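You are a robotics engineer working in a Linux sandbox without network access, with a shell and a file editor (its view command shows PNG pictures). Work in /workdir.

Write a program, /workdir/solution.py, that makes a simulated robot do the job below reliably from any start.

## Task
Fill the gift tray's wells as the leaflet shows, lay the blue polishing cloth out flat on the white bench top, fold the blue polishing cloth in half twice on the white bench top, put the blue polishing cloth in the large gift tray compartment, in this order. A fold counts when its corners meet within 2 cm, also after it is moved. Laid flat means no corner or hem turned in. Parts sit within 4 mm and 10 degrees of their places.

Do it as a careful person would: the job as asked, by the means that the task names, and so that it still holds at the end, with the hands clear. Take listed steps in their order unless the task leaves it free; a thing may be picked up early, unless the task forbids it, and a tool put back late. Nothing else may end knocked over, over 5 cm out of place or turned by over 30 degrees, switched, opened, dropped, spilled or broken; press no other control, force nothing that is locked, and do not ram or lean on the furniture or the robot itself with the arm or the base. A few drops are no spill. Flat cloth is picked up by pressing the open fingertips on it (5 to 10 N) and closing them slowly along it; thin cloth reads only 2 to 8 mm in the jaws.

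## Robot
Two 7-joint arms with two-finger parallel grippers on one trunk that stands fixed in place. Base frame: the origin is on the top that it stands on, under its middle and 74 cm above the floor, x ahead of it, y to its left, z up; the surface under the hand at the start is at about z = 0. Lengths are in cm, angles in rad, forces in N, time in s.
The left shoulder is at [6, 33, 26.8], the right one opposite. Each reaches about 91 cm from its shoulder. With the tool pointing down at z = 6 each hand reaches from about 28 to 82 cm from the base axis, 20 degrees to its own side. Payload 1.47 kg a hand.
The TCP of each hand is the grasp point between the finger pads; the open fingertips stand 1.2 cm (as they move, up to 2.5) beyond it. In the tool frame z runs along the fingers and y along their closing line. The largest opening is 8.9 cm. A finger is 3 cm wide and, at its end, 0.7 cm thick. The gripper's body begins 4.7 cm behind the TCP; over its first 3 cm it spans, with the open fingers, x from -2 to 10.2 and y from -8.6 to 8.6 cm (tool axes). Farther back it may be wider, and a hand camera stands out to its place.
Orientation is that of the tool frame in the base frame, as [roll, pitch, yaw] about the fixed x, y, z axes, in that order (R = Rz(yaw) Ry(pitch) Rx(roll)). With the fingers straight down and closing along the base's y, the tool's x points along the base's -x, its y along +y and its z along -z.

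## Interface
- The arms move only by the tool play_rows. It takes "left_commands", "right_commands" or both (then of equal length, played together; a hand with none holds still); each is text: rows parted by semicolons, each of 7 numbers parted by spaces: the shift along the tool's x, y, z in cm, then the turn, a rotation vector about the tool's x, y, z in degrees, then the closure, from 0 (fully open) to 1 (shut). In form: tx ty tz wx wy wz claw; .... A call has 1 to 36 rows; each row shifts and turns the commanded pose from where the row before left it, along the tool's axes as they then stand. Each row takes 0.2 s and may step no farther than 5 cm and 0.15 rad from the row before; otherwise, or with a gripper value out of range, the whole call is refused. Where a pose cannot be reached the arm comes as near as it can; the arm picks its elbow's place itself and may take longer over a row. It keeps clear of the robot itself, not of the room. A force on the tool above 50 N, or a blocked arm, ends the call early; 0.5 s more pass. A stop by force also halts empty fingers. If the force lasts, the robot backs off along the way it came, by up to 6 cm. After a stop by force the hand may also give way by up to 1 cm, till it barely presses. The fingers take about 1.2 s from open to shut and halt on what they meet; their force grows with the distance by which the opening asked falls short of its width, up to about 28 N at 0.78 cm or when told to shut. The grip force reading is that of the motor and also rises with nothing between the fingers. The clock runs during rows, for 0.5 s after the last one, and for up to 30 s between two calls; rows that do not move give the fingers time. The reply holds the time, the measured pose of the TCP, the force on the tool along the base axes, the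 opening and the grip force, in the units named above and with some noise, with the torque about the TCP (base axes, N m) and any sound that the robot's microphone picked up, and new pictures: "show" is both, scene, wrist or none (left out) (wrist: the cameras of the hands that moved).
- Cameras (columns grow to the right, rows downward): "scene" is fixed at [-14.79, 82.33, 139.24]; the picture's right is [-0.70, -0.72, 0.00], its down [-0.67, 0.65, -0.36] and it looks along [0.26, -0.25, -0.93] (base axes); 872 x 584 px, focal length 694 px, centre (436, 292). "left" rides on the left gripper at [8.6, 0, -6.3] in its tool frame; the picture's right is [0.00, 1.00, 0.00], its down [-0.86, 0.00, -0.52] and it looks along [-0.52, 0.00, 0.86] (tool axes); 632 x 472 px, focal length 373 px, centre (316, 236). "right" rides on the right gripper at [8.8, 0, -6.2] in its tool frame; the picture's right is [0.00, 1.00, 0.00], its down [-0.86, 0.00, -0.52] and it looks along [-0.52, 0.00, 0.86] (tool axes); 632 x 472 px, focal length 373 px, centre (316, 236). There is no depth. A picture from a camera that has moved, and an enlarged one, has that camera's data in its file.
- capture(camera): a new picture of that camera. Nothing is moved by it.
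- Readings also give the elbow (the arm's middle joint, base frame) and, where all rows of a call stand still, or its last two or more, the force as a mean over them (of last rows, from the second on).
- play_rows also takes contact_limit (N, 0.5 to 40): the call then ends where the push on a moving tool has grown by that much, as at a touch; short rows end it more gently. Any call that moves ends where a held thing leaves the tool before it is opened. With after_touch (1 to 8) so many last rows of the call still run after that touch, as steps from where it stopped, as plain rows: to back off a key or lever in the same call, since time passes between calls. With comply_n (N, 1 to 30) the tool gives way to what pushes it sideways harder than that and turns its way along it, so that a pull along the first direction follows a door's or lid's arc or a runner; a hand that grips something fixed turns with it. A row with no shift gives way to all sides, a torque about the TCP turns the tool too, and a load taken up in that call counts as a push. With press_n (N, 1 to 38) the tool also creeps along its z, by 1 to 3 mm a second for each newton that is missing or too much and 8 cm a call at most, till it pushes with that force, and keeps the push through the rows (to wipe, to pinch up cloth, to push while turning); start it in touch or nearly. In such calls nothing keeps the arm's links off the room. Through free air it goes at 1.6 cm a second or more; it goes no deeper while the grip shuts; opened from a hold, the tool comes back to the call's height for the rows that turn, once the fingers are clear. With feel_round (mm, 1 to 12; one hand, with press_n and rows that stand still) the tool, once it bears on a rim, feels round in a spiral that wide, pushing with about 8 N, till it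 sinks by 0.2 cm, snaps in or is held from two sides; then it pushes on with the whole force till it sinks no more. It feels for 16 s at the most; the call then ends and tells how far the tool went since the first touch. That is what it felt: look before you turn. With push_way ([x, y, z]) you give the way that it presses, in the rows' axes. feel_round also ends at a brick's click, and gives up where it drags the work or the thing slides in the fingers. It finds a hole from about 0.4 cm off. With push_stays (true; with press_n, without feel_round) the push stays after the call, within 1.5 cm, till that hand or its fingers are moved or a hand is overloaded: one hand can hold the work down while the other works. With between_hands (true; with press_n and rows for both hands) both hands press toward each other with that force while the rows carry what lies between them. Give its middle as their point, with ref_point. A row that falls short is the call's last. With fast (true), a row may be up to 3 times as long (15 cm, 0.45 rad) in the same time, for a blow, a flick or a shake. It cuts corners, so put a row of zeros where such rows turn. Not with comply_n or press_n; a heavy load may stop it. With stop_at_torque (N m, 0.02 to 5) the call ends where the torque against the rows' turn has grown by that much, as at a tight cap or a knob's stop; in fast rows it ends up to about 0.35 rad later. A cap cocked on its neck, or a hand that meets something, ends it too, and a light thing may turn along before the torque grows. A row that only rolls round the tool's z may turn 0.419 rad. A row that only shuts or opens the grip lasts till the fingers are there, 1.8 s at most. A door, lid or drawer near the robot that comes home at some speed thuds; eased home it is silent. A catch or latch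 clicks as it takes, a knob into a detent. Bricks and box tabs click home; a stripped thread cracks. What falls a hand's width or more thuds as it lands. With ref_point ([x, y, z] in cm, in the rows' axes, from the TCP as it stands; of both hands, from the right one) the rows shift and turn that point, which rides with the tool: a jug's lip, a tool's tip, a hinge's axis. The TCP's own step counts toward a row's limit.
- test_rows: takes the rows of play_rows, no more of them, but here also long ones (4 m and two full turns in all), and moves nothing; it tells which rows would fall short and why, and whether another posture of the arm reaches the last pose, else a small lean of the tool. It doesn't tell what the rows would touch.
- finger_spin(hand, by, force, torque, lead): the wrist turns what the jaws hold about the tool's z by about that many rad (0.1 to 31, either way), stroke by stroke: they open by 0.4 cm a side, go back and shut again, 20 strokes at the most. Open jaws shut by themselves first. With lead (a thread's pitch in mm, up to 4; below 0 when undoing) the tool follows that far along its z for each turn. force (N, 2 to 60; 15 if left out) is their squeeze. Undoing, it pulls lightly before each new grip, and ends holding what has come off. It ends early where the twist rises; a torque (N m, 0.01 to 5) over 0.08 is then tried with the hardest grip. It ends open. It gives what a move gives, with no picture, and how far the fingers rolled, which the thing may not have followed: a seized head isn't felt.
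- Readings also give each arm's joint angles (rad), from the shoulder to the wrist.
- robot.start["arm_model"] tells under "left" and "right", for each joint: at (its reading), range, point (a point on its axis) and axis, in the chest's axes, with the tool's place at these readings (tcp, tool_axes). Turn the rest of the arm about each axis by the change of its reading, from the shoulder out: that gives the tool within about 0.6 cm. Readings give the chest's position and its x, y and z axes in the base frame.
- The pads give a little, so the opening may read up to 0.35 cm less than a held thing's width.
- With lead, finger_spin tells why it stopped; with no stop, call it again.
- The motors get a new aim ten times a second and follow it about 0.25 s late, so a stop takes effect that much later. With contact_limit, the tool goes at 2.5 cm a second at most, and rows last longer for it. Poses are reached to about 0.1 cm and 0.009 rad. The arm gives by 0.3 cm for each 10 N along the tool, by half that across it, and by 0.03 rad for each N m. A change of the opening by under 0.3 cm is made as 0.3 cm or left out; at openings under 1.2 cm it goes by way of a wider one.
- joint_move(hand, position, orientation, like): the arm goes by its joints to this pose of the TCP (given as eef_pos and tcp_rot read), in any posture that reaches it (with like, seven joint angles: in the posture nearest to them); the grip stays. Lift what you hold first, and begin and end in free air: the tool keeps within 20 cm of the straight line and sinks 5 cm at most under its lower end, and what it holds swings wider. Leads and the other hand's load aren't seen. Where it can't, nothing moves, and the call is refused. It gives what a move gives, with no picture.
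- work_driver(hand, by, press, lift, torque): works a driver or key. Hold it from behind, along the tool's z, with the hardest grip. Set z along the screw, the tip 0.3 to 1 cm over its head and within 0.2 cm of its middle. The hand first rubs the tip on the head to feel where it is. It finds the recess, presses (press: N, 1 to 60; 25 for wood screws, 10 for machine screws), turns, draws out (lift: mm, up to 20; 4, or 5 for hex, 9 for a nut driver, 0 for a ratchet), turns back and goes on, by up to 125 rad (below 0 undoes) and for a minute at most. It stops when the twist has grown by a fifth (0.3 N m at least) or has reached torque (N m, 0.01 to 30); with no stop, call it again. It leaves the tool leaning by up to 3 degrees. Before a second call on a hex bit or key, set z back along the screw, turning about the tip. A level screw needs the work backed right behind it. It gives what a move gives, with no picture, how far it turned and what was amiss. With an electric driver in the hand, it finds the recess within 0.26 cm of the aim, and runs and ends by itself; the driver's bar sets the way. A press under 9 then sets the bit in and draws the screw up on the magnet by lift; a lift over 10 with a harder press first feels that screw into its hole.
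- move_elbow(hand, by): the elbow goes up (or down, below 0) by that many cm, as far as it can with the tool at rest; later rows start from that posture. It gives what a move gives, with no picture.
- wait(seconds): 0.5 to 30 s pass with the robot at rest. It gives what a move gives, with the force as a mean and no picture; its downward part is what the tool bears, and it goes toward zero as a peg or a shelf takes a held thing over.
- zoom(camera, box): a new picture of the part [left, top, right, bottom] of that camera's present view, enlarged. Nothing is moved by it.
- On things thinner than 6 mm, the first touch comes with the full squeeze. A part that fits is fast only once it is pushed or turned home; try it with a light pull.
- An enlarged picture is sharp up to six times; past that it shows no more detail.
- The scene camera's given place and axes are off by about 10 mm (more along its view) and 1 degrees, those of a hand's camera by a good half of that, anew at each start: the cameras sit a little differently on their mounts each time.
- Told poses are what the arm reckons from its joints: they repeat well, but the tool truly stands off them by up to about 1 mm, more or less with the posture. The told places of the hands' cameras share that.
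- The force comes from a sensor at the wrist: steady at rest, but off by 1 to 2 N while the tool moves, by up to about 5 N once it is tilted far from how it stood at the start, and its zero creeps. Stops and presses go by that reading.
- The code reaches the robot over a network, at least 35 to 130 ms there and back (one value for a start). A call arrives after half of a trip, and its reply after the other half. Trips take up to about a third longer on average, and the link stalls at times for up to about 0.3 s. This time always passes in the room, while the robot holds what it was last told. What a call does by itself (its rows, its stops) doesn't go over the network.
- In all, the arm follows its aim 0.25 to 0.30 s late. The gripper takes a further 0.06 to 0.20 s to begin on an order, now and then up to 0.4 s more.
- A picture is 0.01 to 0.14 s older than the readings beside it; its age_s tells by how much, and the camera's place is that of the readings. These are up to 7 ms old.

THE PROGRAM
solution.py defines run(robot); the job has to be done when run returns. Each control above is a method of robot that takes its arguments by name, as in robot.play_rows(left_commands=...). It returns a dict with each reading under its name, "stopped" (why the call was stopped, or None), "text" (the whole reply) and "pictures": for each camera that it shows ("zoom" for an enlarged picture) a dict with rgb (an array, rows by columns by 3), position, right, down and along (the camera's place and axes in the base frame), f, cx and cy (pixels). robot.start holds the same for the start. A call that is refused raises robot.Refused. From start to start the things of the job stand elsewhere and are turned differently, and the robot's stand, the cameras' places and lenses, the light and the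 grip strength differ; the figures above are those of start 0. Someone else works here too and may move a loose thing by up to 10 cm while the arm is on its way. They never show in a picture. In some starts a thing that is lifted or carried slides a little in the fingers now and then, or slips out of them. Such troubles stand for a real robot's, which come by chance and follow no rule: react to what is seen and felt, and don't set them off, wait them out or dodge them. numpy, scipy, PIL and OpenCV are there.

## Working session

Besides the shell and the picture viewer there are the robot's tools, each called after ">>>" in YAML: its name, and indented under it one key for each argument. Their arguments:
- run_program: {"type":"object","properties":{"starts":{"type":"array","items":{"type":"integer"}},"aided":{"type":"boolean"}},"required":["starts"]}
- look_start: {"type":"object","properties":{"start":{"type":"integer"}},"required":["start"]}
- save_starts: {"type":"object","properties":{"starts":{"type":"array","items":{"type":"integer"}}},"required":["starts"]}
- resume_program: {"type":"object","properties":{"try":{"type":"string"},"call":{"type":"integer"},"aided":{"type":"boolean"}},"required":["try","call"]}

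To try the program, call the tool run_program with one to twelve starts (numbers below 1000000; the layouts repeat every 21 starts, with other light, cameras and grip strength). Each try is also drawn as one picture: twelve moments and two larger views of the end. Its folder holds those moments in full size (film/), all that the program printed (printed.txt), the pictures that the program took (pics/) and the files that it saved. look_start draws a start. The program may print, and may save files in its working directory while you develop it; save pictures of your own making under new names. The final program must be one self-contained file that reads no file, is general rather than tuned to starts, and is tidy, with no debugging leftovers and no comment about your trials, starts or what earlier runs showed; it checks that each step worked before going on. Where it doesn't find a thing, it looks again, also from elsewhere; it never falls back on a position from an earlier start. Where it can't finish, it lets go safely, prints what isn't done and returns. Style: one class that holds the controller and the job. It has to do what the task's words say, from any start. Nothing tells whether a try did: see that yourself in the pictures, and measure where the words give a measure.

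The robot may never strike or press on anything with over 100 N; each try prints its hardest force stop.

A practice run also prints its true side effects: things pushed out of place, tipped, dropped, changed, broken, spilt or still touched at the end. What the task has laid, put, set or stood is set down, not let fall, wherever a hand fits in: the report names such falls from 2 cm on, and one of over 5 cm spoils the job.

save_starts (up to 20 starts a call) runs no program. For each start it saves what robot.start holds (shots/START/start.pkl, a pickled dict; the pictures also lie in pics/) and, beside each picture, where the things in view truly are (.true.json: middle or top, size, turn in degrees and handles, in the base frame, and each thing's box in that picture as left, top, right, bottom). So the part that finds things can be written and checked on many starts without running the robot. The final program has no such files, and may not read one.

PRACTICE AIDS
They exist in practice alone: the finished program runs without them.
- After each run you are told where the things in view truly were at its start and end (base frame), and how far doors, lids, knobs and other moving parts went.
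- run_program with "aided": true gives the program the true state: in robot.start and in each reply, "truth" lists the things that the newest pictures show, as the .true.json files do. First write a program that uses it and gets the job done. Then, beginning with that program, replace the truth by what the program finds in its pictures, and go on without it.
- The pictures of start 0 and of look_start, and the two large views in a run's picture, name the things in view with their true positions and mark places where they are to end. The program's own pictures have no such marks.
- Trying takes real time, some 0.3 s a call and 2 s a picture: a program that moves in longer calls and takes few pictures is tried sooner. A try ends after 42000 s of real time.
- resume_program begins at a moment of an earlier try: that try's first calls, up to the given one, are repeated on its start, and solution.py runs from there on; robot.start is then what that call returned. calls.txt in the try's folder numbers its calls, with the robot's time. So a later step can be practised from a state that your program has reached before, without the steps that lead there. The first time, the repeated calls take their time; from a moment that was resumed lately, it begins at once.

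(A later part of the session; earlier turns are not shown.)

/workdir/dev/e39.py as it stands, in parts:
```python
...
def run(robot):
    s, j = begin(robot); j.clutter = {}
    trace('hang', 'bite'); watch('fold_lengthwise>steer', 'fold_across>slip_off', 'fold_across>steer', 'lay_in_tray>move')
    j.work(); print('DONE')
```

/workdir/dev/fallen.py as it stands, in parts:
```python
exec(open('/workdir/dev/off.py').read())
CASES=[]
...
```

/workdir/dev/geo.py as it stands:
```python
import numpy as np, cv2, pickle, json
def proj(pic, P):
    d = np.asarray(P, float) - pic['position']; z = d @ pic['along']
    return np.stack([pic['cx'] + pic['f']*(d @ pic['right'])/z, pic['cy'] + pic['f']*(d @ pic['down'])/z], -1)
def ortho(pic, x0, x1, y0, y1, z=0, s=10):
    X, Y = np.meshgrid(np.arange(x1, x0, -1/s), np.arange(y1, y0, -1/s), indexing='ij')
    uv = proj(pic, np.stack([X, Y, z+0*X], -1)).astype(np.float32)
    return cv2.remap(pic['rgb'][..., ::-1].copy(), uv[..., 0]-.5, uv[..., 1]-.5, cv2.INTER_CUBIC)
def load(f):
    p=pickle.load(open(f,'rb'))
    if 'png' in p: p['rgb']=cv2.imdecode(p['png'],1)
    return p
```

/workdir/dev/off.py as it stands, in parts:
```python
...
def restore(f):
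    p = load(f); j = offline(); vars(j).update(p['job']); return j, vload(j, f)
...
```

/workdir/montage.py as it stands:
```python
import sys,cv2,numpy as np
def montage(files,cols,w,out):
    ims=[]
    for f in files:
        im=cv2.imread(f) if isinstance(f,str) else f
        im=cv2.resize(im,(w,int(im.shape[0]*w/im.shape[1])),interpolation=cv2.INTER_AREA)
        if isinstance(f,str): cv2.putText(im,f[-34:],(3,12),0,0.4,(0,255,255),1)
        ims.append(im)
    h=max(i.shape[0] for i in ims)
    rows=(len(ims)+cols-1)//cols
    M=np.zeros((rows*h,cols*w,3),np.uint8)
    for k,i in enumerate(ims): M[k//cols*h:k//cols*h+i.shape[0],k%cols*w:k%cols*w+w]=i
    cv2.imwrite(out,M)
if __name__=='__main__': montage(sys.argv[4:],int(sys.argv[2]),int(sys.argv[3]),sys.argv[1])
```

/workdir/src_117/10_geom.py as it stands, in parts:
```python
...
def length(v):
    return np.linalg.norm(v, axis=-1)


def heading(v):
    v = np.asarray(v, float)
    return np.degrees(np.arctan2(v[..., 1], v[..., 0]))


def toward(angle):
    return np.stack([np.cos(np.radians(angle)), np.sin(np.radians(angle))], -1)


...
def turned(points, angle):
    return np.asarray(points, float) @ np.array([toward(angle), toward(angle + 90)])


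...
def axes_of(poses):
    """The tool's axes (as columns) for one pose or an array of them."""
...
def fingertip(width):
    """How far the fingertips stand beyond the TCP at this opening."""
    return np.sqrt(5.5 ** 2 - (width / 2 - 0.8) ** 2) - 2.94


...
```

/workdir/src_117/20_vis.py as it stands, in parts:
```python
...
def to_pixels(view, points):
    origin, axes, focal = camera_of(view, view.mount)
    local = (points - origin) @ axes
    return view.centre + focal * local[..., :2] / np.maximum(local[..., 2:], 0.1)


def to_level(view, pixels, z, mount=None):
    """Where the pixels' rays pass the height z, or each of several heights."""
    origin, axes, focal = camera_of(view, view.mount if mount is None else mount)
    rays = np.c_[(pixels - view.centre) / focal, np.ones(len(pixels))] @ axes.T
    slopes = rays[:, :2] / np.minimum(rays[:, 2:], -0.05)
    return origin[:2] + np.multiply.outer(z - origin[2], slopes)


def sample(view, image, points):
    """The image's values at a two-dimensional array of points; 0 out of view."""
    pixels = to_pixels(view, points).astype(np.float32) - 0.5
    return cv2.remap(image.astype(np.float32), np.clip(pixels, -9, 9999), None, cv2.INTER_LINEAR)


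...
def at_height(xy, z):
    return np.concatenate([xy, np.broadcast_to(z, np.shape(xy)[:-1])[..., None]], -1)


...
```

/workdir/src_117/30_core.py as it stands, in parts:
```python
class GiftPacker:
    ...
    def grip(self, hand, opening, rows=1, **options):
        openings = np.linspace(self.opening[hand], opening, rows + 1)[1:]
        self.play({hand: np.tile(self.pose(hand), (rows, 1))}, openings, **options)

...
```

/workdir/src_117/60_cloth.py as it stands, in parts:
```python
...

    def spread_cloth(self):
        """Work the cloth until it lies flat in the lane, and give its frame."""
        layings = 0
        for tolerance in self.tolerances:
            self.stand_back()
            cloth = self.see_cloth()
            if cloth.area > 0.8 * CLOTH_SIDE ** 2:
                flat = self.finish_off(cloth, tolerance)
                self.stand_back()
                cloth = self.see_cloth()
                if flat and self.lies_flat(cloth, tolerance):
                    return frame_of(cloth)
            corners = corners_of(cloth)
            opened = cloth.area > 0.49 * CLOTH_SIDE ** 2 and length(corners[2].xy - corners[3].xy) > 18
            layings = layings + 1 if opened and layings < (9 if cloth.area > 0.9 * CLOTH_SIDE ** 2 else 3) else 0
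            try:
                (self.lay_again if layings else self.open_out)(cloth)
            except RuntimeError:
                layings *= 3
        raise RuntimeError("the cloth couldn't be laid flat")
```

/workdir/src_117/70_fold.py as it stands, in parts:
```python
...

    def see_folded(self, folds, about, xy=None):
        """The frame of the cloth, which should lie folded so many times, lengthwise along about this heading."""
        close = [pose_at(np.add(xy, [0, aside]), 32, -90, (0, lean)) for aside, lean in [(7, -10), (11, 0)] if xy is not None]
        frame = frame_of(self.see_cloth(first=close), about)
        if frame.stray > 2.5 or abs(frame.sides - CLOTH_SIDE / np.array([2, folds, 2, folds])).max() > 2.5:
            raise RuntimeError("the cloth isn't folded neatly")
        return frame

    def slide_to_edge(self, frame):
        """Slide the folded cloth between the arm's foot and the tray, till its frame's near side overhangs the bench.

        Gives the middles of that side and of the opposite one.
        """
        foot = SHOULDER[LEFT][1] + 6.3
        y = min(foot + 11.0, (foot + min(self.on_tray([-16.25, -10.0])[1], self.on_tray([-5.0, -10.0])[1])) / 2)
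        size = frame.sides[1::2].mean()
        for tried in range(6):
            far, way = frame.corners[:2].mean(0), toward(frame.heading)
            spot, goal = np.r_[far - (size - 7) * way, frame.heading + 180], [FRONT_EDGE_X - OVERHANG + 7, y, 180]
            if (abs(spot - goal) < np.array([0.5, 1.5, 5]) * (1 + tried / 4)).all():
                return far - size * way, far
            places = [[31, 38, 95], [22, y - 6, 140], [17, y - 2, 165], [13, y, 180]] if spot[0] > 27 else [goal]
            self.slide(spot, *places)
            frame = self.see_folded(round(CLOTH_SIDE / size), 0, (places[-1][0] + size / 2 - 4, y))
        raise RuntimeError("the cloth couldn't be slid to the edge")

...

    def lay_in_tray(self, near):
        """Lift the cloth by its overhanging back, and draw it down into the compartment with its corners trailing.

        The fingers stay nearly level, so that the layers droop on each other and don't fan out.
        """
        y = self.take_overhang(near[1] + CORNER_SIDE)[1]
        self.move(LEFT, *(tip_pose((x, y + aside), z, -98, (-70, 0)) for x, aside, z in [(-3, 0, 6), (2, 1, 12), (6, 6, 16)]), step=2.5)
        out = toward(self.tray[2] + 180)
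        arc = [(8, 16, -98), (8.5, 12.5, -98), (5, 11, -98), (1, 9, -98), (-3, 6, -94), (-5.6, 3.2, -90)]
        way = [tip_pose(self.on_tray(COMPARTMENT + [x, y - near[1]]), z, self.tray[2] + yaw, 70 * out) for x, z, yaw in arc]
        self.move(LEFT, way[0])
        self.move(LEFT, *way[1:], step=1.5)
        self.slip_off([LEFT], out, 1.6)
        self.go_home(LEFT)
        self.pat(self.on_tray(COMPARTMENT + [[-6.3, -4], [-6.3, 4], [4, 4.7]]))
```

View /workdir/tmp/a.png

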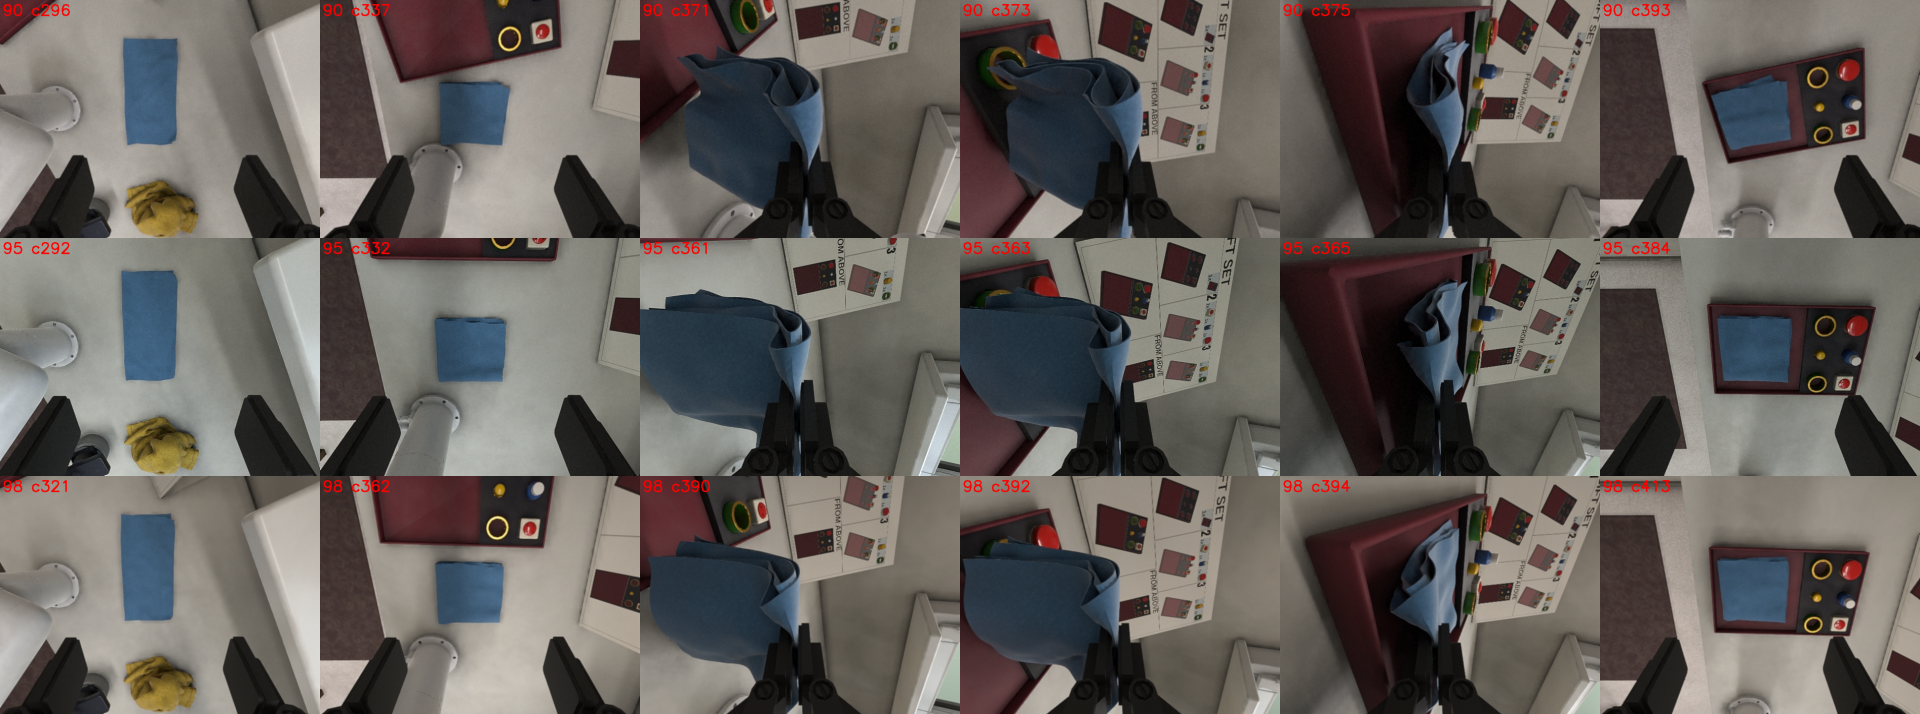

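```bash
cd /workdir && cat dev/f1.py dev/f2.py; ls runs | sed 's/_start.*//' | sort | uniq -c | tail -32 | tr '\n' ' '; for v in 094 096 100 101 105; do echo == $v; diff src_$v/70_fold.py src/70_fold.py | grep '^<' | cut -c1-200; done
```

```text
import glob,re,sys,json,numpy as np
np.set_printoptions(precision=1, suppress=True, linewidth=200)
# fold 1: pinch offsets from the true mid line, widths, hang heights, result
for f in sorted(glob.glob(f'/workdir/runs/{sys.argv[1]}/log.txt')):
    L=open(f).read().split('\n'); 
    for i in [i for i,l in enumerate(L) if l.startswith('SHORT')]:
        order=[int(x) for x in re.findall(r'c(\d)',L[i])]; sh=[float(x) for x in re.findall(r'c\d (\S+)',L[i])]
        cl=lambda l:np.array(json.loads(l[6:].split(' open')[0]))[order]
        C=cl(L[i-1])[:,:2]; m=C.mean(0); C=C+(C-m)/np.linalg.norm(C-m,axis=1)[:,None]*np.array(sh)[:,None]
        out=[]; 
        P=[l for l in L[i:] if re.search(r'fold_lengthwise>pinch [lr]',l)][:2]
        for l,(a,b) in zip(P,[(0,3),(1,2)]):
            p=np.array([float(x) for x in re.search(r' [lr] \[([^\]]*)\]',l)[1].split()]); u=(C[a]-C[b]); n=np.linalg.norm(u); u/=n
            out.append('%5.2f w%s len%.1f'%((p[:2]-(C[a]+C[b])/2)@u,l.split('w=')[1].split(',')[0],n))
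        S=[cl(l) for l in L[i:] if l.startswith('CLOTH')][:3]
        a=np.radians(-24); R=np.array([[np.cos(a),-np.sin(a)],[np.sin(a),np.cos(a)]])
        E=S[-1]; print(f.split('start')[-1][:-8],*out,'| N-F left',(E[3]-E[0])[:2]@R,'right',(E[2]-E[1])[:2]@R,'short',sh)
import glob,re,sys,json,numpy as np
np.set_printoptions(precision=1, suppress=True, linewidth=200)
rows=[]
for f in sorted(sum([glob.glob(f'/workdir/runs/{a}/log.txt') for a in sys.argv[1:]],[])):
    L=open(f).read().split('\n'); 
    for i in [i for i,l in enumerate(L) if l.startswith('SHORT')]:
        order=[int(x) for x in re.findall(r'c(\d)',L[i])]; sh=[float(x) for x in re.findall(r'c\d (\S+)',L[i])]
        cl=lambda l:np.array(json.loads(l[6:].split(' open')[0]))[order]
        C0=cl(L[i-1])[:,:2]; m=C0.mean(0); C=C0+(C0-m)/np.linalg.norm(C0-m,axis=1)[:,None]*np.array(sh)[:,None]
        P=[l for l in L[i:] if re.search(r'fold_lengthwise>pinch [lr]',l)][:2]
        if len(P)<2: continue
        p=np.array([[float(x) for x in re.search(r' [lr] \[([^\]]*)\]',l)[1].split()] for l in P])[:,:2]
        v=(p[0]-p[1]); ap=np.linalg.norm(v); v/=ap; u=np.array([v[1],-v[0]]); h=np.degrees(np.arctan2(u[1],u[0]))
        a=np.radians(-24); R=np.array([[np.cos(a),-np.sin(a)],[np.sin(a),np.cos(a)]])
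        S=[cl(l) for l in L[i:] if l.startswith('CLOTH')][:3]
        if len(S)<3: continue
        E=S[-1]; H=S[0]
        lat=lambda C,v:np.array([(C[3]-C[0])[:2]@v,(C[2]-C[1])[:2]@v])
        print(f.split('runs/')[-1][:-8].ljust(12),''.join('hs'[i%2] for i in order),'h%5.1f'%(h+24),'mid',(p.mean(0)-[34.7,25])@R,'ap %.1f'%ap,'flat',lat(C,v),'tips',lat(C0,v),'lifted',lat(H,R[:,1]),'res',lat(E,R[:,1]),'along',lat(E,R[:,0]))
      1 086       1 087       1 088       1 089       1 090      12 091       1 092       1 093       1 094       1 095      12 096       1 097       1 098       1 099      12 100      12 101      12 102      12 103      12 104      12 105       1 106       1 107       1 108       1 109       1 110       1 111       1 112       1 113       1 114       1 115       1 116      12 117 == 094
<         spots = {hand: SimpleNamespace(xy=frame.middle + turned([0, 11.5 * side], way), inward=way) for hand, side in SIDE.items()}
<         if not self.pinch(spots, 4.0, 0.0):
<             raise RuntimeError("the cloth's middle couldn't be pinched")
<         self.steer(SIDE, [[raised(self.tips(hand), 3.0) for hand in SIDE], self.abreast(4, 10, 23, (-90, -90), 5)], 1.8)
<         arc = [(8, 14, 8, 10), (7, 13, 8, 10), (3, 11, 8, 10), (-1.5, 7.5, 10, 15), (-5, 3.5, 15, 17), (-7, 1.2, 15, 20)]
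<         self.steer(SIDE, [self.abreast(along, z, 23, (-90, -90), splay, back) for along, z, splay, back in arc], 1.5)
<         frame = frame_of(self.see_cloth(first=[] if xy is None else [pose_at(np.add(xy, [0, 7]), 32, -90, (0, -10))]), about)
<         """Grip the overhanging cloth by its faces."""
<         def beside(out, z, lean):
<             return tip_pose((FRONT_EDGE_X - out, y), z, -90, (-lean, 0))
< 
<         self.travel(LEFT, beside(7.5, 8, 60), 6.0)
<         self.move(LEFT, beside(7.5, 1.0, 78))
<         self.play({LEFT: self.steps([self.pose(LEFT), beside(0.7, 0.1, 78)], 1.0)}, contact_limit=4)
<         self.grip(LEFT, 0.0, 6)
<         self.grip(LEFT, 0.0, 2)
<         if not self.holds_cloth([LEFT]):
<             self.move(LEFT, beside(7.5, 1.0, 78), beside(7.5, 8, 60), opening=6.0)
<             raise RuntimeError("the overhanging cloth couldn't be gripped")
<         self.take_overhang(near[1])
<         start = self.tips(LEFT)[:2]
<         change = far + (start - near) * [-1, 1] - [SAG2, 0] - start
<         arc = [(0.06, 3.5, -60), (0.24, 8, -35), (0.5, 9.5, -5), (0.76, 7.5, 20), (0.94, 3.8, 38), (1, 1.6, 45)]
<         """Lift the cloth by its overhanging back, and draw it down into the compartment with its edges trailing."""
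<         self.take_overhang(near[1])
<         self.move(LEFT, tip_pose((-3, near[1]), 6, -90, (-55, 0)), tip_pose((2, near[1] + 3), 14, -90, (-20, 14)),
<                   pose_at((7, 62), 21, -90), step=2.5)
<         middle, out = self.on_tray(COMPARTMENT), toward(self.tray[2] + 180)
<         arc = [(-8, 18.5, 0), (-8.5, 13.5, 0), (-5, 12.3, 5), (-1, 11, 20), (3, 8, 35), (5.4, 4.5, 38), (6, 2, 38)]
<         way = [tip_pose(middle + along * out, z, self.tray[2] - 90, lean * out) for along, z, lean in arc]
<         self.slip_off([LEFT], out, 3.0)
<         self.pat(self.on_tray(COMPARTMENT + [[-6.3, -4], [-6.3, 4], [4, 5.2]]))
== 096
<         spots = {hand: SimpleNamespace(xy=frame.middle + turned([0, FOLD_GRIP * side], way), inward=way) for hand, side in SIDE.items()}
<         if not self.pinch(spots, 4.0, 0.0):
<             raise RuntimeError("the cloth's middle couldn't be pinched")
<         self.steer(SIDE, [[raised(self.tips(hand), 3.0) for hand in SIDE], self.abreast(4, 10, 2 * FOLD_GRIP, (-90, -90), 5)], 1.8)
<         self.steer(SIDE, [self.abreast(along, z, 2 * FOLD_GRIP, (-90, -90), splay, back) for along, z, splay, back in arc], 1.5)
<         """Grip the overhanging cloth by its faces."""
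<         def beside(out, z, lean):
<             return tip_pose((FRONT_EDGE_X - out, y), z, -90, (-lean, 0))
< 
<         self.travel(LEFT, beside(7.5, 8, 60), 6.0)
<         self.move(LEFT, beside(7.5, 1.0, 78))
<         self.play({LEFT: self.steps([self.pose(LEFT), beside(0.7, 0.1, 78)], 1.0)}, contact_limit=4)
<         self.grip(LEFT, 0.0, 6)
<         self.grip(LEFT, 0.0, 2)
<         if not self.holds_cloth([LEFT]):
<             self.move(LEFT, beside(7.5, 1.0, 78), beside(7.5, 8, 60), opening=6.0)
<             raise RuntimeError("the overhanging cloth couldn't be gripped")
<         self.take_overhang(near[1] + CORNER_SIDE)
<         start = self.tips(LEFT)[:2]
<         change = far + (start - near) * [-1, 1] - [0.3, 0] - start
<         """Lift the cloth by its overhanging back, and draw it down into the compartment with its corners trailing."""
<         y = near[1] + CORNER_SIDE
<         self.take_overhang(y)
<         self.move(LEFT, tip_pose((-3, y), 6, -90, (-55, 0)), tip_pose((2, y + 3), 14, -90, (-20, 14)), pose_at((7, 62), 21, -90), step=2.5)
<         arc = [(8, 1, 18.5, 0), (9.3, 1, 13.6, 0), (8.8, 1, 12.3, 0), (5, 0.8, 11.4, 5), (1, 0.4, 10.2, 20),
<                (-3, -0.1, 7.6, 35), (-5.4, -0.5, 4.5, 38), (-6, -0.7, 2, 38)]
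<         way = [tip_pose(self.on_tray(COMPARTMENT + [x, CORNER_SIDE + aside]), z, self.tray[2] - 90, lean * out) for x, aside, z, lean in arc]
<         self.slip_off([LEFT], out, 3.0)
== 100
<         reaches = {LEFT: self.fold_reach(frame), RIGHT: -FOLD_GRIP}
<         spots = {hand: SimpleNamespace(xy=frame.middle + turned([0, reach], way), inward=way) for hand, reach in reaches.items()}
<         if not self.pinch(spots, 4.0, 0.0):
<             raise RuntimeError("the cloth's middle couldn't be pinched")
<         change = far + (start - near) * [-1, 1] - [0.3, 0] - start
<         """Lift the cloth by its overhanging back, and draw it down into the compartment with its corners trailing."""
<         self.move(LEFT, tip_pose((-3, y), 6, -90, (-55, 0)), tip_pose((2, y + 3), 14, -90, (-20, 14)), pose_at((7, 62), 21, -90), step=2.5)
<         arc = [(8, 1, 18.5, 0), (9.3, 1, 13.6, 0), (8.8, 1, 12.3, 0), (5, 0.8, 11.4, 5), (1, 0.4, 10.2, 20),
<                (-3, -0.1, 7.6, 35), (-5.4, -0.5, 4.5, 38), (-6, -0.7, 2, 38)]
<         way = [tip_pose(self.on_tray(COMPARTMENT + [x, y - near[1] + aside]), z, self.tray[2] - 90, lean * out) for x, aside, z, lean in arc]
<         self.slip_off([LEFT], out, 3.0)
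== 101
<         reaches = {LEFT: self.fold_reach(frame), RIGHT: -FOLD_GRIP}
<         spots = {hand: SimpleNamespace(xy=frame.middle + turned([0, reach], way), inward=way) for hand, reach in reaches.items()}
<         if not self.pinch(spots, 4.0, 0.0):
<             raise RuntimeError("the cloth's middle couldn't be pinched")
<         change = far + (start - near) * [-1, 1] - [0.3, 0] - start
<         """Lift the cloth by its overhanging back, and draw it down into the compartment with its corners trailing."""
<         self.move(LEFT, tip_pose((-3, y), 6, -90, (-55, 0)), tip_pose((2, y + 3), 14, -90, (-20, 14)), pose_at((7, 62), 21, -90), step=2.5)
<         arc = [(8, 1, 18.5, 0), (9.3, 1, 13.6, 0), (8.8, 1, 12.3, 0), (5, 0.8, 11.4, 5), (1, 0.4, 10.2, 20),
<                (-3, -0.1, 7.6, 35), (-5.4, -0.5, 4.5, 38), (-6, -0.7, 2, 38)]
<         way = [tip_pose(self.on_tray(COMPARTMENT + [x, y - near[1] + aside]), z, self.tray[2] - 90, lean * out) for x, aside, z, lean in arc]
<         self.slip_off([LEFT], out, 3.0)
== 105
<         change = far + (start - near) * [-1, 1] - [0.65, 0] - start
<         """Lift the cloth by its overhanging back, and draw it down into the compartment with its corners trailing."""
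<         self.move(LEFT, tip_pose((-3, y), 6, -90, (-55, 0)), tip_pose((2, y + 3), 14, -90, (-20, 14)), pose_at((7, 62), 21, -90), step=2.5)
<         arc = [(8, 1, 18.5, 0), (9.3, 1, 13.6, 0), (8.8, 1, 12.3, 0), (5, 0.8, 11.4, 5), (1, 0.4, 10.2, 20),
<                (-3, -0.1, 7.6, 35), (-5.4, -0.5, 4.5, 38), (-6, -0.7, 2, 38)]
<         way = [tip_pose(self.on_tray(COMPARTMENT + [x, y - near[1] + aside]), z, self.tray[2] - 90, lean * out) for x, aside, z, lean in arc]
<         self.slip_off([LEFT], out, 3.0)
```

```bash
cd /workdir && cat > dev/ds.py <<'E'
exec(open('/workdir/dev/off.py').read())
import re,json
def dataset(pats):
  R=[]
  for f in sorted(sum([glob.glob(f'/workdir/runs/{a}/log.txt') for a in pats],[])):
    L=open(f).read().split('\n'); who=''; r=None; last=None; cap=None
    for l in L:
        if l.startswith('#'):
            who=l
            if ' cap ' in l: cap=f[:-7]+'c%03d.pkl'%int(l.split()[0][1:])
            m=re.search(r' ([lr]) \[([^\]]*)\]',l)
            if m and r is not None:
                p=np.array([float(x) for x in m[2].split()]); p[:3]+=fingertip(0.2)*axes_of(p)[:,2]
                if 'fold_lengthwise>pinch' in l: r['pinch'+m[1]]=p
                if 'fold_across>take_overhang>grip' in l: r['grip']=p; r['gw']=float(l.split('w=')[1].split(',')[0]); r['ngrip']=r.get('ngrip',0)+1
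                if 'fold_across>steer' in l: r['end']=p; r['endcall']=int(l.split()[0][1:])
                if 'lay_in_tray' in l: r['stow']=1
        if l.startswith('SHORT'):
            o=[int(x) for x in re.findall(r'c(\d)',l)]; o=[o[i] for i in (2,1,0,3)]
            sh=np.array([float(x) for x in re.findall(r'c\d (\S+)',l)])[[2,1,0,3]]
            r=dict(name=f.split('runs/')[-1][:-8].replace('start',''),order=o,par=''.join('hs'[i%2] for i in o),flat=last[o],flat_f=cap,short=sh); R.append(r)
        if l.startswith('CLOTH'):
            last=np.array(json.loads(l[6:].split(' open')[0]))
            if r is None: continue
            k=None
            if 'spread_cloth' in who: r=None; continue
            if 'fold_lengthwise' in who: k='lifted' if 'lifted' not in r else 'laid'
            elif 'fold_across>steer' in who: k='held'
            elif 'fold_across>slip_off' in who: k='freed'
            elif 'slide_to_edge' in who: k='edge2' if 'held' in r else 'edge1'
            elif 'see_folded' in who: k='tray' if 'stow' in r else 'bench' if 'held' in r else 'strip'
            if k: r[k]=last[r['order']]; r[k+'_f']=cap
  return [SimpleNamespace(**r) for r in R]
def gap(C): return length(C[:,None]-C).max()
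def rt(C,a=0):
    d=turned(C[:,:2]-C[:,:2].mean(0),-a-45); return d[:,0],-d[:,1]
def modes(C,a=0):
    r,t=rt(C,a); M=np.array([[1,-1,1,-1],[-1,-1,1,1],[1,-1,-1,1]])/2; return np.r_[M@t,M@r]
E
cat > tmp/t1.py <<'E'
exec(open('/workdir/dev/ds.py').read())
np.set_printoptions(precision=1,floatmode='fixed',sign=' ')
R=[r for r in dataset(['096_*','10[0-5]_*','117_*']) if hasattr(r,'bench')]
pickle.dump(R,open('/workdir/tmp/R.pkl','wb'))
for r in R:
    E=r.edge1; lo=E[:2].mean(0); up=E[2:].mean(0)
    pred=r.end[:2]+(up[:2]-r.grip[:2])*[-1,1]
    B=r.bench
    print(r.name.ljust(7),r.par,'G%.1f'%gap(B),'modes',modes(B),'h%4.1f'%heading(lo-up),'upz',E[2:,2],'up-grip',up[:2]-r.grip[:2],'pred-lo',pred-lo[:2],'got',B[2:,:2].mean(0)-B[:2,:2].mean(0),'lomove',B[:2,:2].mean(0)-lo[:2])
E
python3 tmp/t1.py
```

```text
096_51  shsh G1.4 modes [-0.6  0.1  0.1 -0.1  0.7 -0.2] h 1.6 upz [ 2.4 -0.6] up-grip [-1.3  4.4] pred-lo [ 0.4 -0.3] got [ 0.6  0.4] lomove [ 0.4  0.3]
096_56  hshs G0.9 modes [ 0.5  0.2  0.3  0.1 -0.4 -0.3] h 0.5 upz [ 2.2 -0.2] up-grip [-1.2  3.4] pred-lo [-0.5 -0.7] got [-0.1 -0.4] lomove [ 0.2  0.1]
096_59  hshs G1.6 modes [ 0.5  0.5  0.2  0.7  0.5 -0.7] h-0.2 upz [ 1.6  0.6] up-grip [-1.3  4.5] pred-lo [-0.0 -0.1] got [ 0.7 -0.1] lomove [ 0.2  0.0]
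096_61  shsh G2.9 modes [-1.2  1.4  0.2 -0.2 -0.1 -0.8] h 3.3 upz [ 1.2 -1.1] up-grip [-1.1  3.7] pred-lo [ 0.1 -1.2] got [ 0.9 -1.1] lomove [ 0.1  0.1]
100_63  hshs G1.7 modes [ 1.1 -0.5  0.1  0.6  0.1 -0.4] h-2.0 upz [ 1.5  0.1] up-grip [-1.1  4.4] pred-lo [-0.8  0.4] got [-0.3  0.5] lomove [ 0.2  0.0]
100_64  shsh G1.7 modes [ 0.3  0.8  0.1  0.0  0.8 -0.0] h 2.3 upz [-0.4 -0.6] up-grip [-2.0  4.0] pred-lo [ 1.0 -0.5] got [ 1.1  0.0] lomove [ 0.4  0.2]
100_65  shsh G2.9 modes [-0.2 -0.0  0.2 -0.5  1.4 -1.4] h 1.0 upz [ 0.8 -0.8] up-grip [-1.8  4.4] pred-lo [ 1.1  0.6] got [ 1.0  1.0] lomove [ 0.2  0.3]
100_66  hshs G1.9 modes [ 0.7 -0.2 -0.1  0.5 -0.5 -0.6] h-0.3 upz [ 2.3  0.4] up-grip [-0.9  3.8] pred-lo [-1.0 -0.7] got [-0.5 -0.2] lomove [ 0.4 -0.1]
100_67  shsh G5.1 modes [-3.2  1.9  1.2 -0.5 -0.1 -0.8] h 4.2 upz [ 0.5 -1.0] up-grip [-1.9  5.5] pred-lo [ 0.9 -1.5] got [ 1.3 -1.4] lomove [-0.1  0.4]
100_68  shsh G1.6 modes [ 0.0 -0.7  0.3  0.1  0.3 -0.7] h 1.0 upz [ 1.9  0.1] up-grip [-1.7  4.5] pred-lo [ 0.1  0.3] got [-0.3  0.8] lomove [ 0.5  0.2]
100_69  hshs G1.8 modes [ 1.3 -0.3 -0.3  0.3  0.1 -0.5] h 1.8 upz [ 1.4  1.3] up-grip [-1.5  4.0] pred-lo [-0.2 -0.5] got [-0.1  0.3] lomove [ 0.3  0.0]
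100_70  hshs G1.5 modes [ 0.6  0.1  0.6  0.4 -0.5 -0.3] h 0.8 upz [ 1.1  0.8] up-grip [-1.2  3.9] pred-lo [-0.3 -0.0] got [-0.3 -0.4] lomove [ 0.4  0.4]
100_71  shsh G1.3 modes [-0.7 -0.2  0.2  0.2 -0.0  0.0] h 1.4 upz [ 0.9 -1.2] up-grip [-0.8  4.4] pred-lo [-0.0  0.3] got [-0.2  0.1] lomove [ 0.4  0.5]
100_72  hshs G6.2 modes [ 2.1  1.4  0.7  2.9  2.1  1.9] h 1.0 upz [ 0.5  1.1] up-grip [-1.7  3.9] pred-lo [ 2.4 -0.5] got [ 2.5  0.5] lomove [ 0.5 -0.6]
100_73  shsh G2.0 modes [-0.2 -0.2 -0.1 -0.9  1.0 -0.8] h 0.2 upz [ 1.7  0.6] up-grip [-1.4  4.1] pred-lo [ 0.1  0.4] got [ 0.6  0.9] lomove [-0.1  0.0]
100_74  hshs G1.0 modes [ 0.1  0.1  0.1  0.1  0.6 -0.2] h 1.2 upz [-0.2 -1.1] up-grip [-1.8  4.8] pred-lo [ 0.2  0.1] got [ 0.5  0.4] lomove [ 0.2  0.1]
105_75  hshs G1.1 modes [-0.1 -0.5 -0.1  0.1 -0.2 -0.4] h 0.8 upz [ 0.0 -0.3] up-grip [-1.4  4.2] pred-lo [-0.4 -0.0] got [-0.5  0.2] lomove [ 0.2  0.0]
105_76  shsh G0.9 modes [-0.4 -0.1  0.2  0.0 -0.2 -0.4] h 1.3 upz [ 0.4 -1.0] up-grip [-1.1  4.3] pred-lo [-1.1 -0.1] got [-0.2 -0.1] lomove [ 0.1  0.2]
105_79  shsh G1.2 modes [-0.4  0.5 -0.0  0.0 -0.1 -0.6] h 0.8 upz [ 0.8 -0.6] up-grip [-1.5  4.3] pred-lo [-0.1 -0.1] got [ 0.2 -0.4] lomove [ 0.4  0.6]
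105_80  shsh G0.7 modes [ 0.2 -0.1  0.4 -0.2 -0.2 -0.2] h 0.4 upz [ 0.7  0.3] up-grip [-1.2  4.4] pred-lo [-0.4 -0.0] got [-0.2 -0.1] lomove [ 0.2  0.5]
105_81  shsh G1.5 modes [-0.5  0.5  0.4 -0.2  0.0  0.0] h 0.9 upz [ 0.9 -0.7] up-grip [-1.7  4.5] pred-lo [ 0.3 -0.4] got [ 0.4 -0.4] lomove [ 0.4  0.2]
105_82  shsh G2.0 modes [-1.0  0.7  0.5 -0.2  0.6 -0.3] h 2.6 upz [ 0.6 -0.9] up-grip [-1.8  4.3] pred-lo [ 0.5 -0.4] got [ 1.0 -0.0] lomove [ 0.0 -0.0]
105_84  shsh G1.2 modes [-0.5 -0.1  0.2 -0.2  0.4 -0.2] h 2.2 upz [ 0.8 -0.6] up-grip [-2.0  4.4] pred-lo [ 0.1 -0.3] got [ 0.2  0.3] lomove [ 0.0 -0.0]
105_85  shsh G1.6 modes [-1.1 -0.1  0.1 -0.5  0.7  0.0] h 2.3 upz [ 0.7 -1.4] up-grip [-2.0  4.8] pred-lo [ 0.3 -0.1] got [ 0.4  0.5] lomove [ 0.1  0.0]
105_86  shsh G1.2 modes [-0.8  0.2  0.1 -0.2 -0.5 -0.3] h 1.2 upz [ 0.6  0.3] up-grip [-1.3  3.6] pred-lo [-0.8 -0.9] got [-0.2 -0.5] lomove [ 0.0  0.1]
117_87  shsh G0.9 modes [ 0.1 -0.6  0.0  0.3  0.0 -0.2] h 2.1 upz [ 1.1  0.6] up-grip [-1.4  4.6] pred-lo [-0.5  0.2] got [-0.4  0.5] lomove [ 0.0  0.2]
117_88  hshs G2.8 modes [ 0.6  1.5 -0.2  1.2 -1.4 -0.8] h 0.8 upz [ 1.8  1.0] up-grip [-1.3  3.2] pred-lo [-0.7 -1.9] got [ 0.1 -2.1] lomove [ 0.1  0.0]
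117_89  shsh G1.9 modes [-0.3  1.2  0.1  0.0  0.1 -0.7] h 3.8 upz [ 0.3 -0.8] up-grip [-1.8  4.2] pred-lo [ 0.6 -0.9] got [ 0.9 -0.8] lomove [ 0.1  0.0]
117_90  hshs G2.8 modes [ 1.6  0.8 -0.0  0.2  0.4 -0.3] h 0.0 upz [-1.2 -0.6] up-grip [-1.8  4.5] pred-lo [ 0.3 -0.3] got [ 0.8 -0.3] lomove [ 0.2  0.0]
117_91  shsh G2.8 modes [-1.0  1.7  0.5 -0.2  0.2 -0.1] h 1.2 upz [ 0.5 -0.2] up-grip [-1.6  4.3] pred-lo [ 0.2 -1.0] got [ 1.3 -1.0] lomove [-0.1  0.1]
117_92  hshs G1.7 modes [ 1.1  0.5 -0.2  0.6 -0.0 -0.3] h 2.4 upz [ 2.3  0.9] up-grip [-1.4  3.7] pred-lo [-0.2 -1.0] got [ 0.3 -0.4] lomove [ 0.2  0.1]
117_92  shsh G1.3 modes [ 0.2  0.3  0.1 -0.1  0.1 -0.2] h 0.7 upz [ 0.8 -0.9] up-grip [-1.7  4.5] pred-lo [-0.2 -0.5] got [ 0.3 -0.1] lomove [ 0.1  0.1]
117_93  hshs G2.3 modes [ 0.5  1.4  0.4  1.1  0.1 -0.6] h 3.6 upz [ 2.1  1.2] up-grip [-1.5  4.0] pred-lo [ 0.2 -1.1] got [ 1.1 -1.0] lomove [ 0.1 -0.0]
117_94  shsh G1.5 modes [-0.6  0.5  0.1  0.0  0.3  0.0] h 1.9 upz [-0.1 -0.9] up-grip [-1.6  4.3] pred-lo [ 0.1 -0.6] got [ 0.6 -0.1] lomove [ 0.0  0.0]
117_95  shsh G1.9 modes [-0.5  1.0  0.2 -0.0  0.3 -0.1] h 1.1 upz [ 0.2 -0.6] up-grip [-1.7  4.2] pred-lo [ 0.1 -0.8] got [ 0.9 -0.5] lomove [ 0.0  0.0]
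117_97  shsh G2.5 modes [-1.6  0.6  0.6 -0.1 -0.1 -0.8] h 3.2 upz [ 1.2 -0.9] up-grip [-0.8  3.9] pred-lo [-0.5 -1.0] got [ 0.3 -0.4] lomove [ 0.1  0.0]
117_98  shsh G1.7 modes [-0.8  0.6 -0.0 -0.4  0.0 -0.2] h 1.2 upz [ 0.8 -0.8] up-grip [-1.2  3.9] pred-lo [-0.0 -0.7] got [ 0.5 -0.4] lomove [ 0.0  0.4]
```

```bash
cd /workdir && cat >> dev/ds.py <<'E'
COL=[(0,0,255),(0,200,0),(255,0,255),(0,255,255)]
def crop(f,C,mid,half,px=320,z=0.3,text=''):
    j,v=restore(f); m=(np.arange(px)+.5)/px*2*half-half
    P_=np.dstack([mid[0]-m[:,None]+0*m, mid[1]-m[None]+0*m[:,None]])
    im=sample(v,v.rgb[...,::-1],at_height(P_,z)); im=(255*(im/im.max())**0.8).astype(np.uint8).copy()
    for c,col in zip(C,COL):
        q=to_level(v,to_pixels(v,c[None]),z)[0]; cv2.circle(im,(int((mid[1]-q[1]+half)/2/half*px),int((mid[0]-q[0]+half)/2/half*px)),2,col,-1)
    cv2.putText(im,text,(3,16),0,0.55,(0,0,255),2); return im
def rawcrop(f,C,size=260,px=320,text=''):
    j,v=restore(f); Q=to_pixels(v,C); q0=np.round(Q.mean(0)); k=px/size
    im=cv2.resize(cv2.getRectSubPix(v.rgb[...,::-1].copy(),(size,size),tuple(q0-.5)),(px,px),interpolation=cv2.INTER_CUBIC); im=(255*(im/im.max())**0.8).astype(np.uint8)
    for q,col in zip(Q,COL): cv2.circle(im,tuple(((q-q0+size/2)*k).astype(int)),2,col,-1)
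    cv2.putText(im,text,(3,16),0,0.55,(0,0,255),2); return im
E
cat > tmp/t2.py <<'E'
exec(open('/workdir/dev/ds.py').read())
R=pickle.load(open('/workdir/tmp/R.pkl','rb')); ims=[]
for r in R:
    if r.name in sys.argv[1:]:
        ims+=[crop(r.flat_f,r.flat,r.flat.mean(0),21,text=r.name),crop(r.strip_f,r.strip,r.strip.mean(0)[:2]-6*toward(-24),18),crop(r.edge1_f,r.edge1,r.edge1.mean(0)[:2]-[0,7],16),rawcrop(r.held_f,r.held),crop(r.bench_f,r.bench,r.bench.mean(0)[:2]-6.5,9.5)]
montage(ims,5,320,'/workdir/tmp/a.png')
E
python3 tmp/t2.py 117_88 117_90 117_91 117_93 117_97
```

```text
(no output)
```

View /workdir/tmp/a.png

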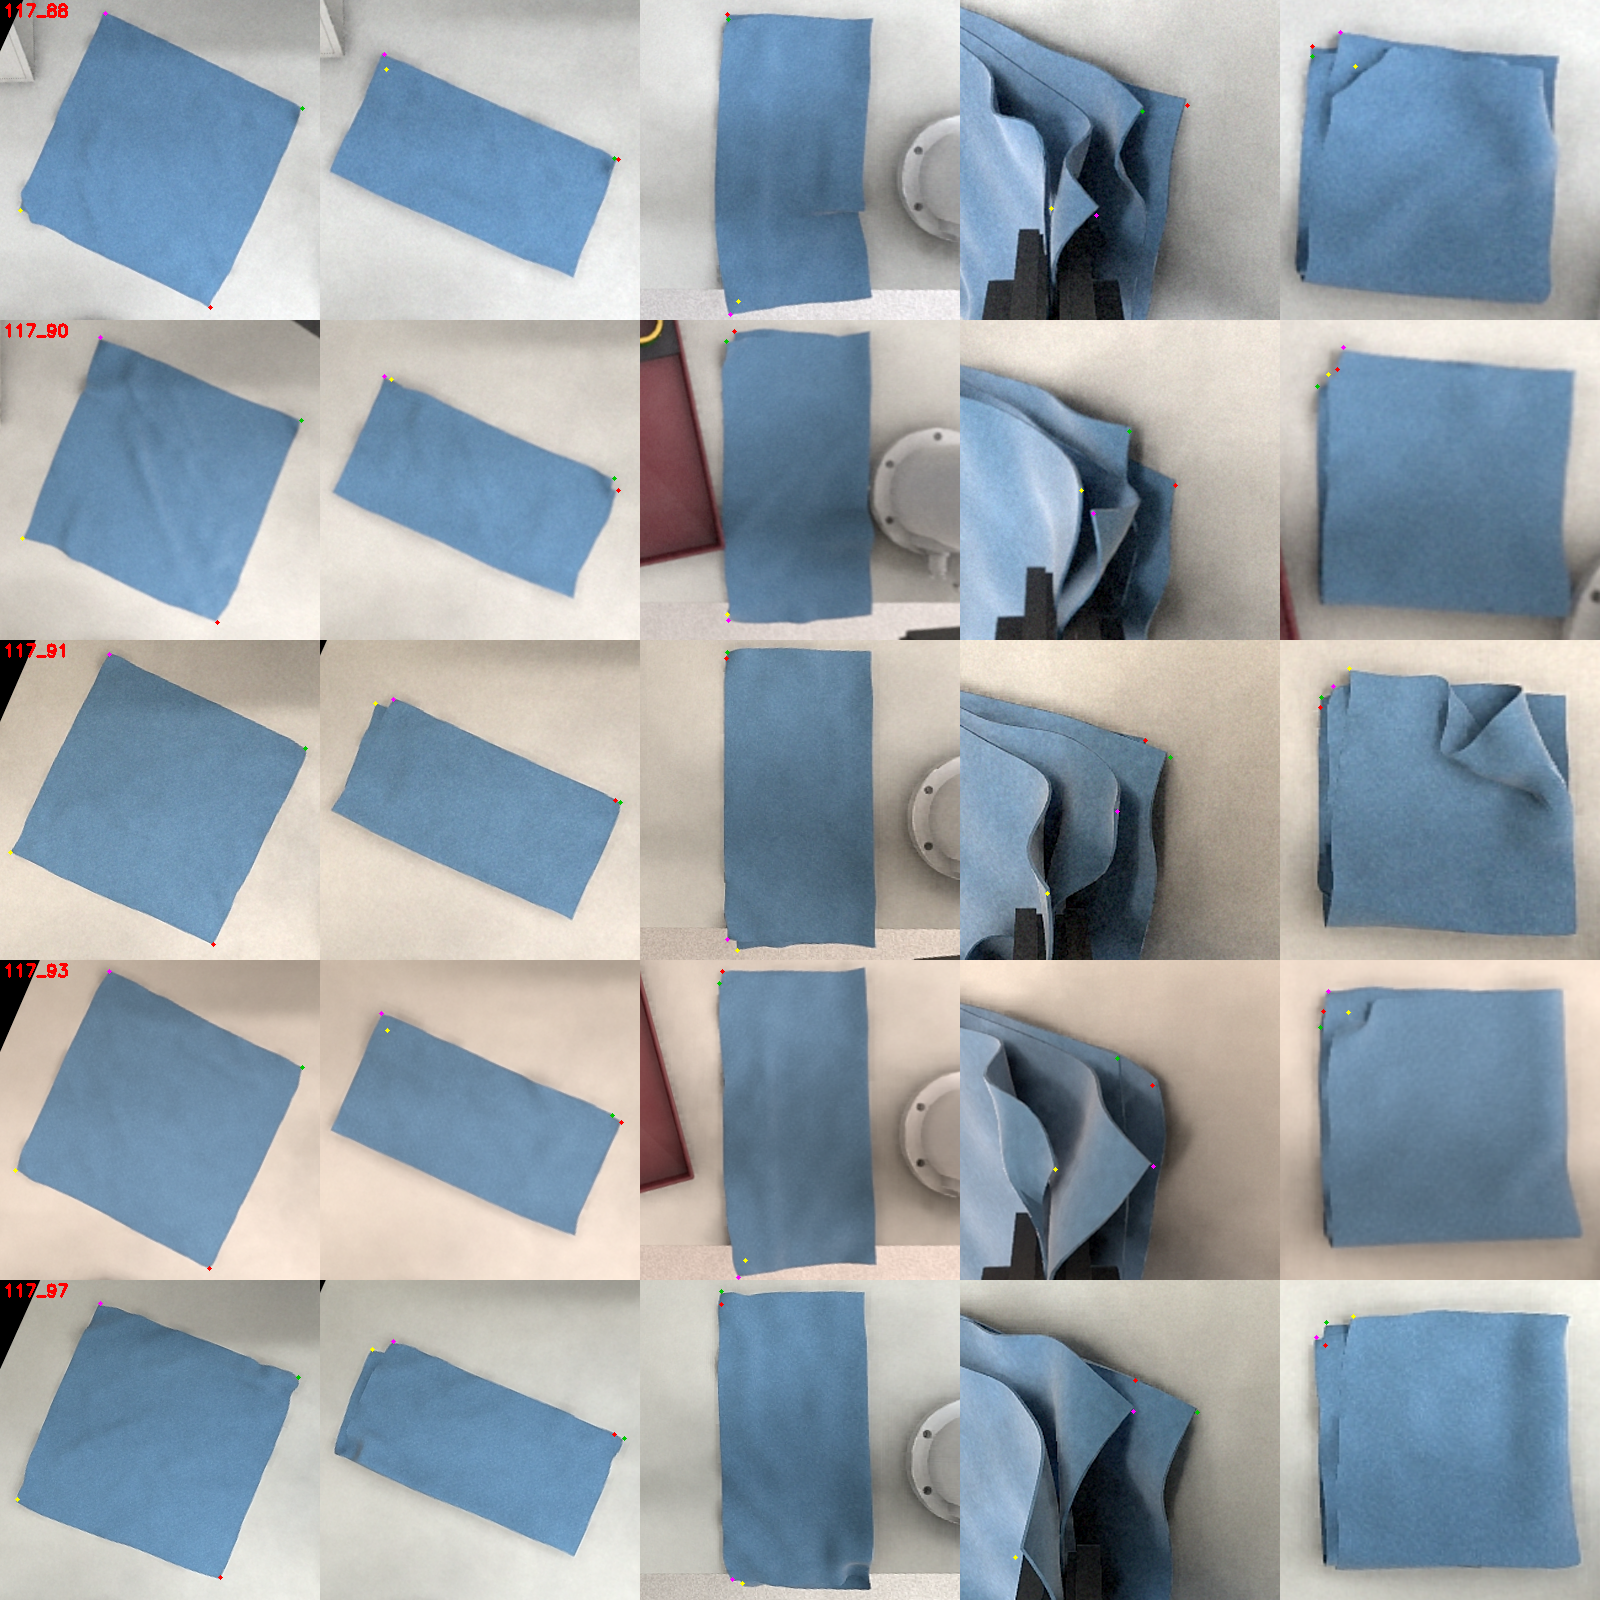

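```bash
cd /workdir && cat dev/e49.py dev/e49r.py tmp/w.py dev/sx.py; for s in 90 97 91 93; do grep -n "lay_in_tray" runs/117_start$s/log.txt | head -1 | cut -c1-80;  grep "slide_to_edge>see_folded" runs/117_start$s/log.txt | tail -1 | cut -c1-100; done
```

```text
def stow(j, near, arc, lift, side=2.3, roll=0):
    y = j.take_overhang(near[1] + side)[1]
    j.move(LEFT, *[tip_pose((x, y + dy), z, -90 + roll, lean) for x, dy, z, lean in lift], step=2.5)
    out = toward(j.tray[2] + 180)
    way = [tip_pose(j.on_tray(COMPARTMENT + [x, y - near[1] + aside]), z, j.tray[2] - 90 + roll * min(1, (z - 3) / 6), lean * out) for x, aside, z, lean in arc]
    j.move(LEFT, way[0])
    j.move(LEFT, *way[1:], step=1.5)
    j.slip_off([LEFT], out, 3.0 if arc[-1][3] < 50 else 1.6)
    j.robot.capture(camera=LEFT); j.robot.cloth()
    j.pat(j.on_tray(COMPARTMENT + [[-6.3, -4], [-6.3, 4], [4, 4.7]]))
FLAT = ([(8, 0, 16, 70), (8.5, 0, 12.5, 70), (5, 0, 11, 70), (1, 0, 9, 70), (-3, 0, 6, 70), (-5.6, 0, 3.2, 70)],
          [(-3, 0, 6, (-72, 0)), (2, 1, 12, (-70, 0)), (6, 6, 16, (-70, 0))])
VAR = {'flat': FLAT, 'side': (*FLAT, 4.6), 'roll': (*FLAT, 2.3, -20)}
VAR['mroll'] = (*FLAT, 1.0, -18); VAR['middle'] = (*FLAT, 1.0, 0)
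@guarded
def run(robot):
    s, j = resume(robot); watch('stow>move')
    frame = j.see_folded(2, 0, (3, 49)); near = frame.corners[:2].mean(0) - frame.sides[1::2].mean() * toward(frame.heading)
    stow(j, near, *VAR[WHICH]); j.see_folded(2, j.tray[2], j.on_tray(COMPARTMENT))
WHICH='mroll'
import glob,re,sys,json,numpy as np,pickle
# stow experiments resumed from run BASE: change of the corner offsets (bottom..top)
for f in sorted(sum([glob.glob(f'/workdir/runs/{a}/log.txt') for a in sys.argv[2:]],[])):
    s=f.split('start')[-1][:-8]; l=[l for l in open(f'/workdir/runs/{sys.argv[1]}_start{s}/log.txt') if l.startswith('SHORT')][-1]
    order=[int(x) for x in re.findall(r'c(\d)',l)]; order=[order[i] for i in (2,1,0,3)]
    Cs=[np.array(json.loads(l[6:].split(' open')[0]))[order] for l in open(f) if l.startswith('CLOTH')]
    tr=pickle.load(open(sorted(glob.glob(f[:-7]+'c*.pkl'))[-1],'rb'))['job']['tray']; D=[]
    for C,a in((Cs[0],0),(Cs[-1],np.radians(tr[2]))): D.append(np.c_[(C[:,:2]-C[:,:2].mean(0))@np.array([[np.cos(a),-np.sin(a)],[np.sin(a),np.cos(a)]]),C[:,2]])
    F=lambda x:' '.join('%4.1f'%t for t in x); G=lambda d:np.linalg.norm(d[:,None]-d,axis=2).max()
    print(f.split('runs/')[1][:-8],re.findall(r"WHICH='(\w+)'",open(f[:-7]+'solution.py').read()),'du',F(D[1][:,0]-D[0][:,0]),'dv',F(D[1][:,1]-D[0][:,1]),'| u',F(D[1][:,0]),'v',F(D[1][:,1]),'z',F(D[1][:,2]),'G %.1f %.1f'%(G(D[0]),G(D[1])))
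378:#359 [1144s t=708] lay_in_tray>take_overhang>move l [-14.31  49.25   1.5  -8
#356 cap left pack_cloth>slide_to_edge>see_folded>see_cloth>look_from>look
442:#435 [1214s t=812] lay_in_tray>take_overhang>move l [-14.26  52.46   1.56 -9
#432 cap left pack_cloth>slide_to_edge>see_folded>see_cloth>look_from>look
368:#362 [1049s t=690] lay_in_tray>take_overhang>move l [-14.38  52.44   1.53 -8
#359 cap left pack_cloth>slide_to_edge>see_folded>see_cloth>look_from>look
488:#464 [1273s t=891] lay_in_tray>take_overhang>move l [-14.43  51.88   1.52 -9
#461 cap left pack_cloth>slide_to_edge>see_folded>see_cloth>look_from>look
```

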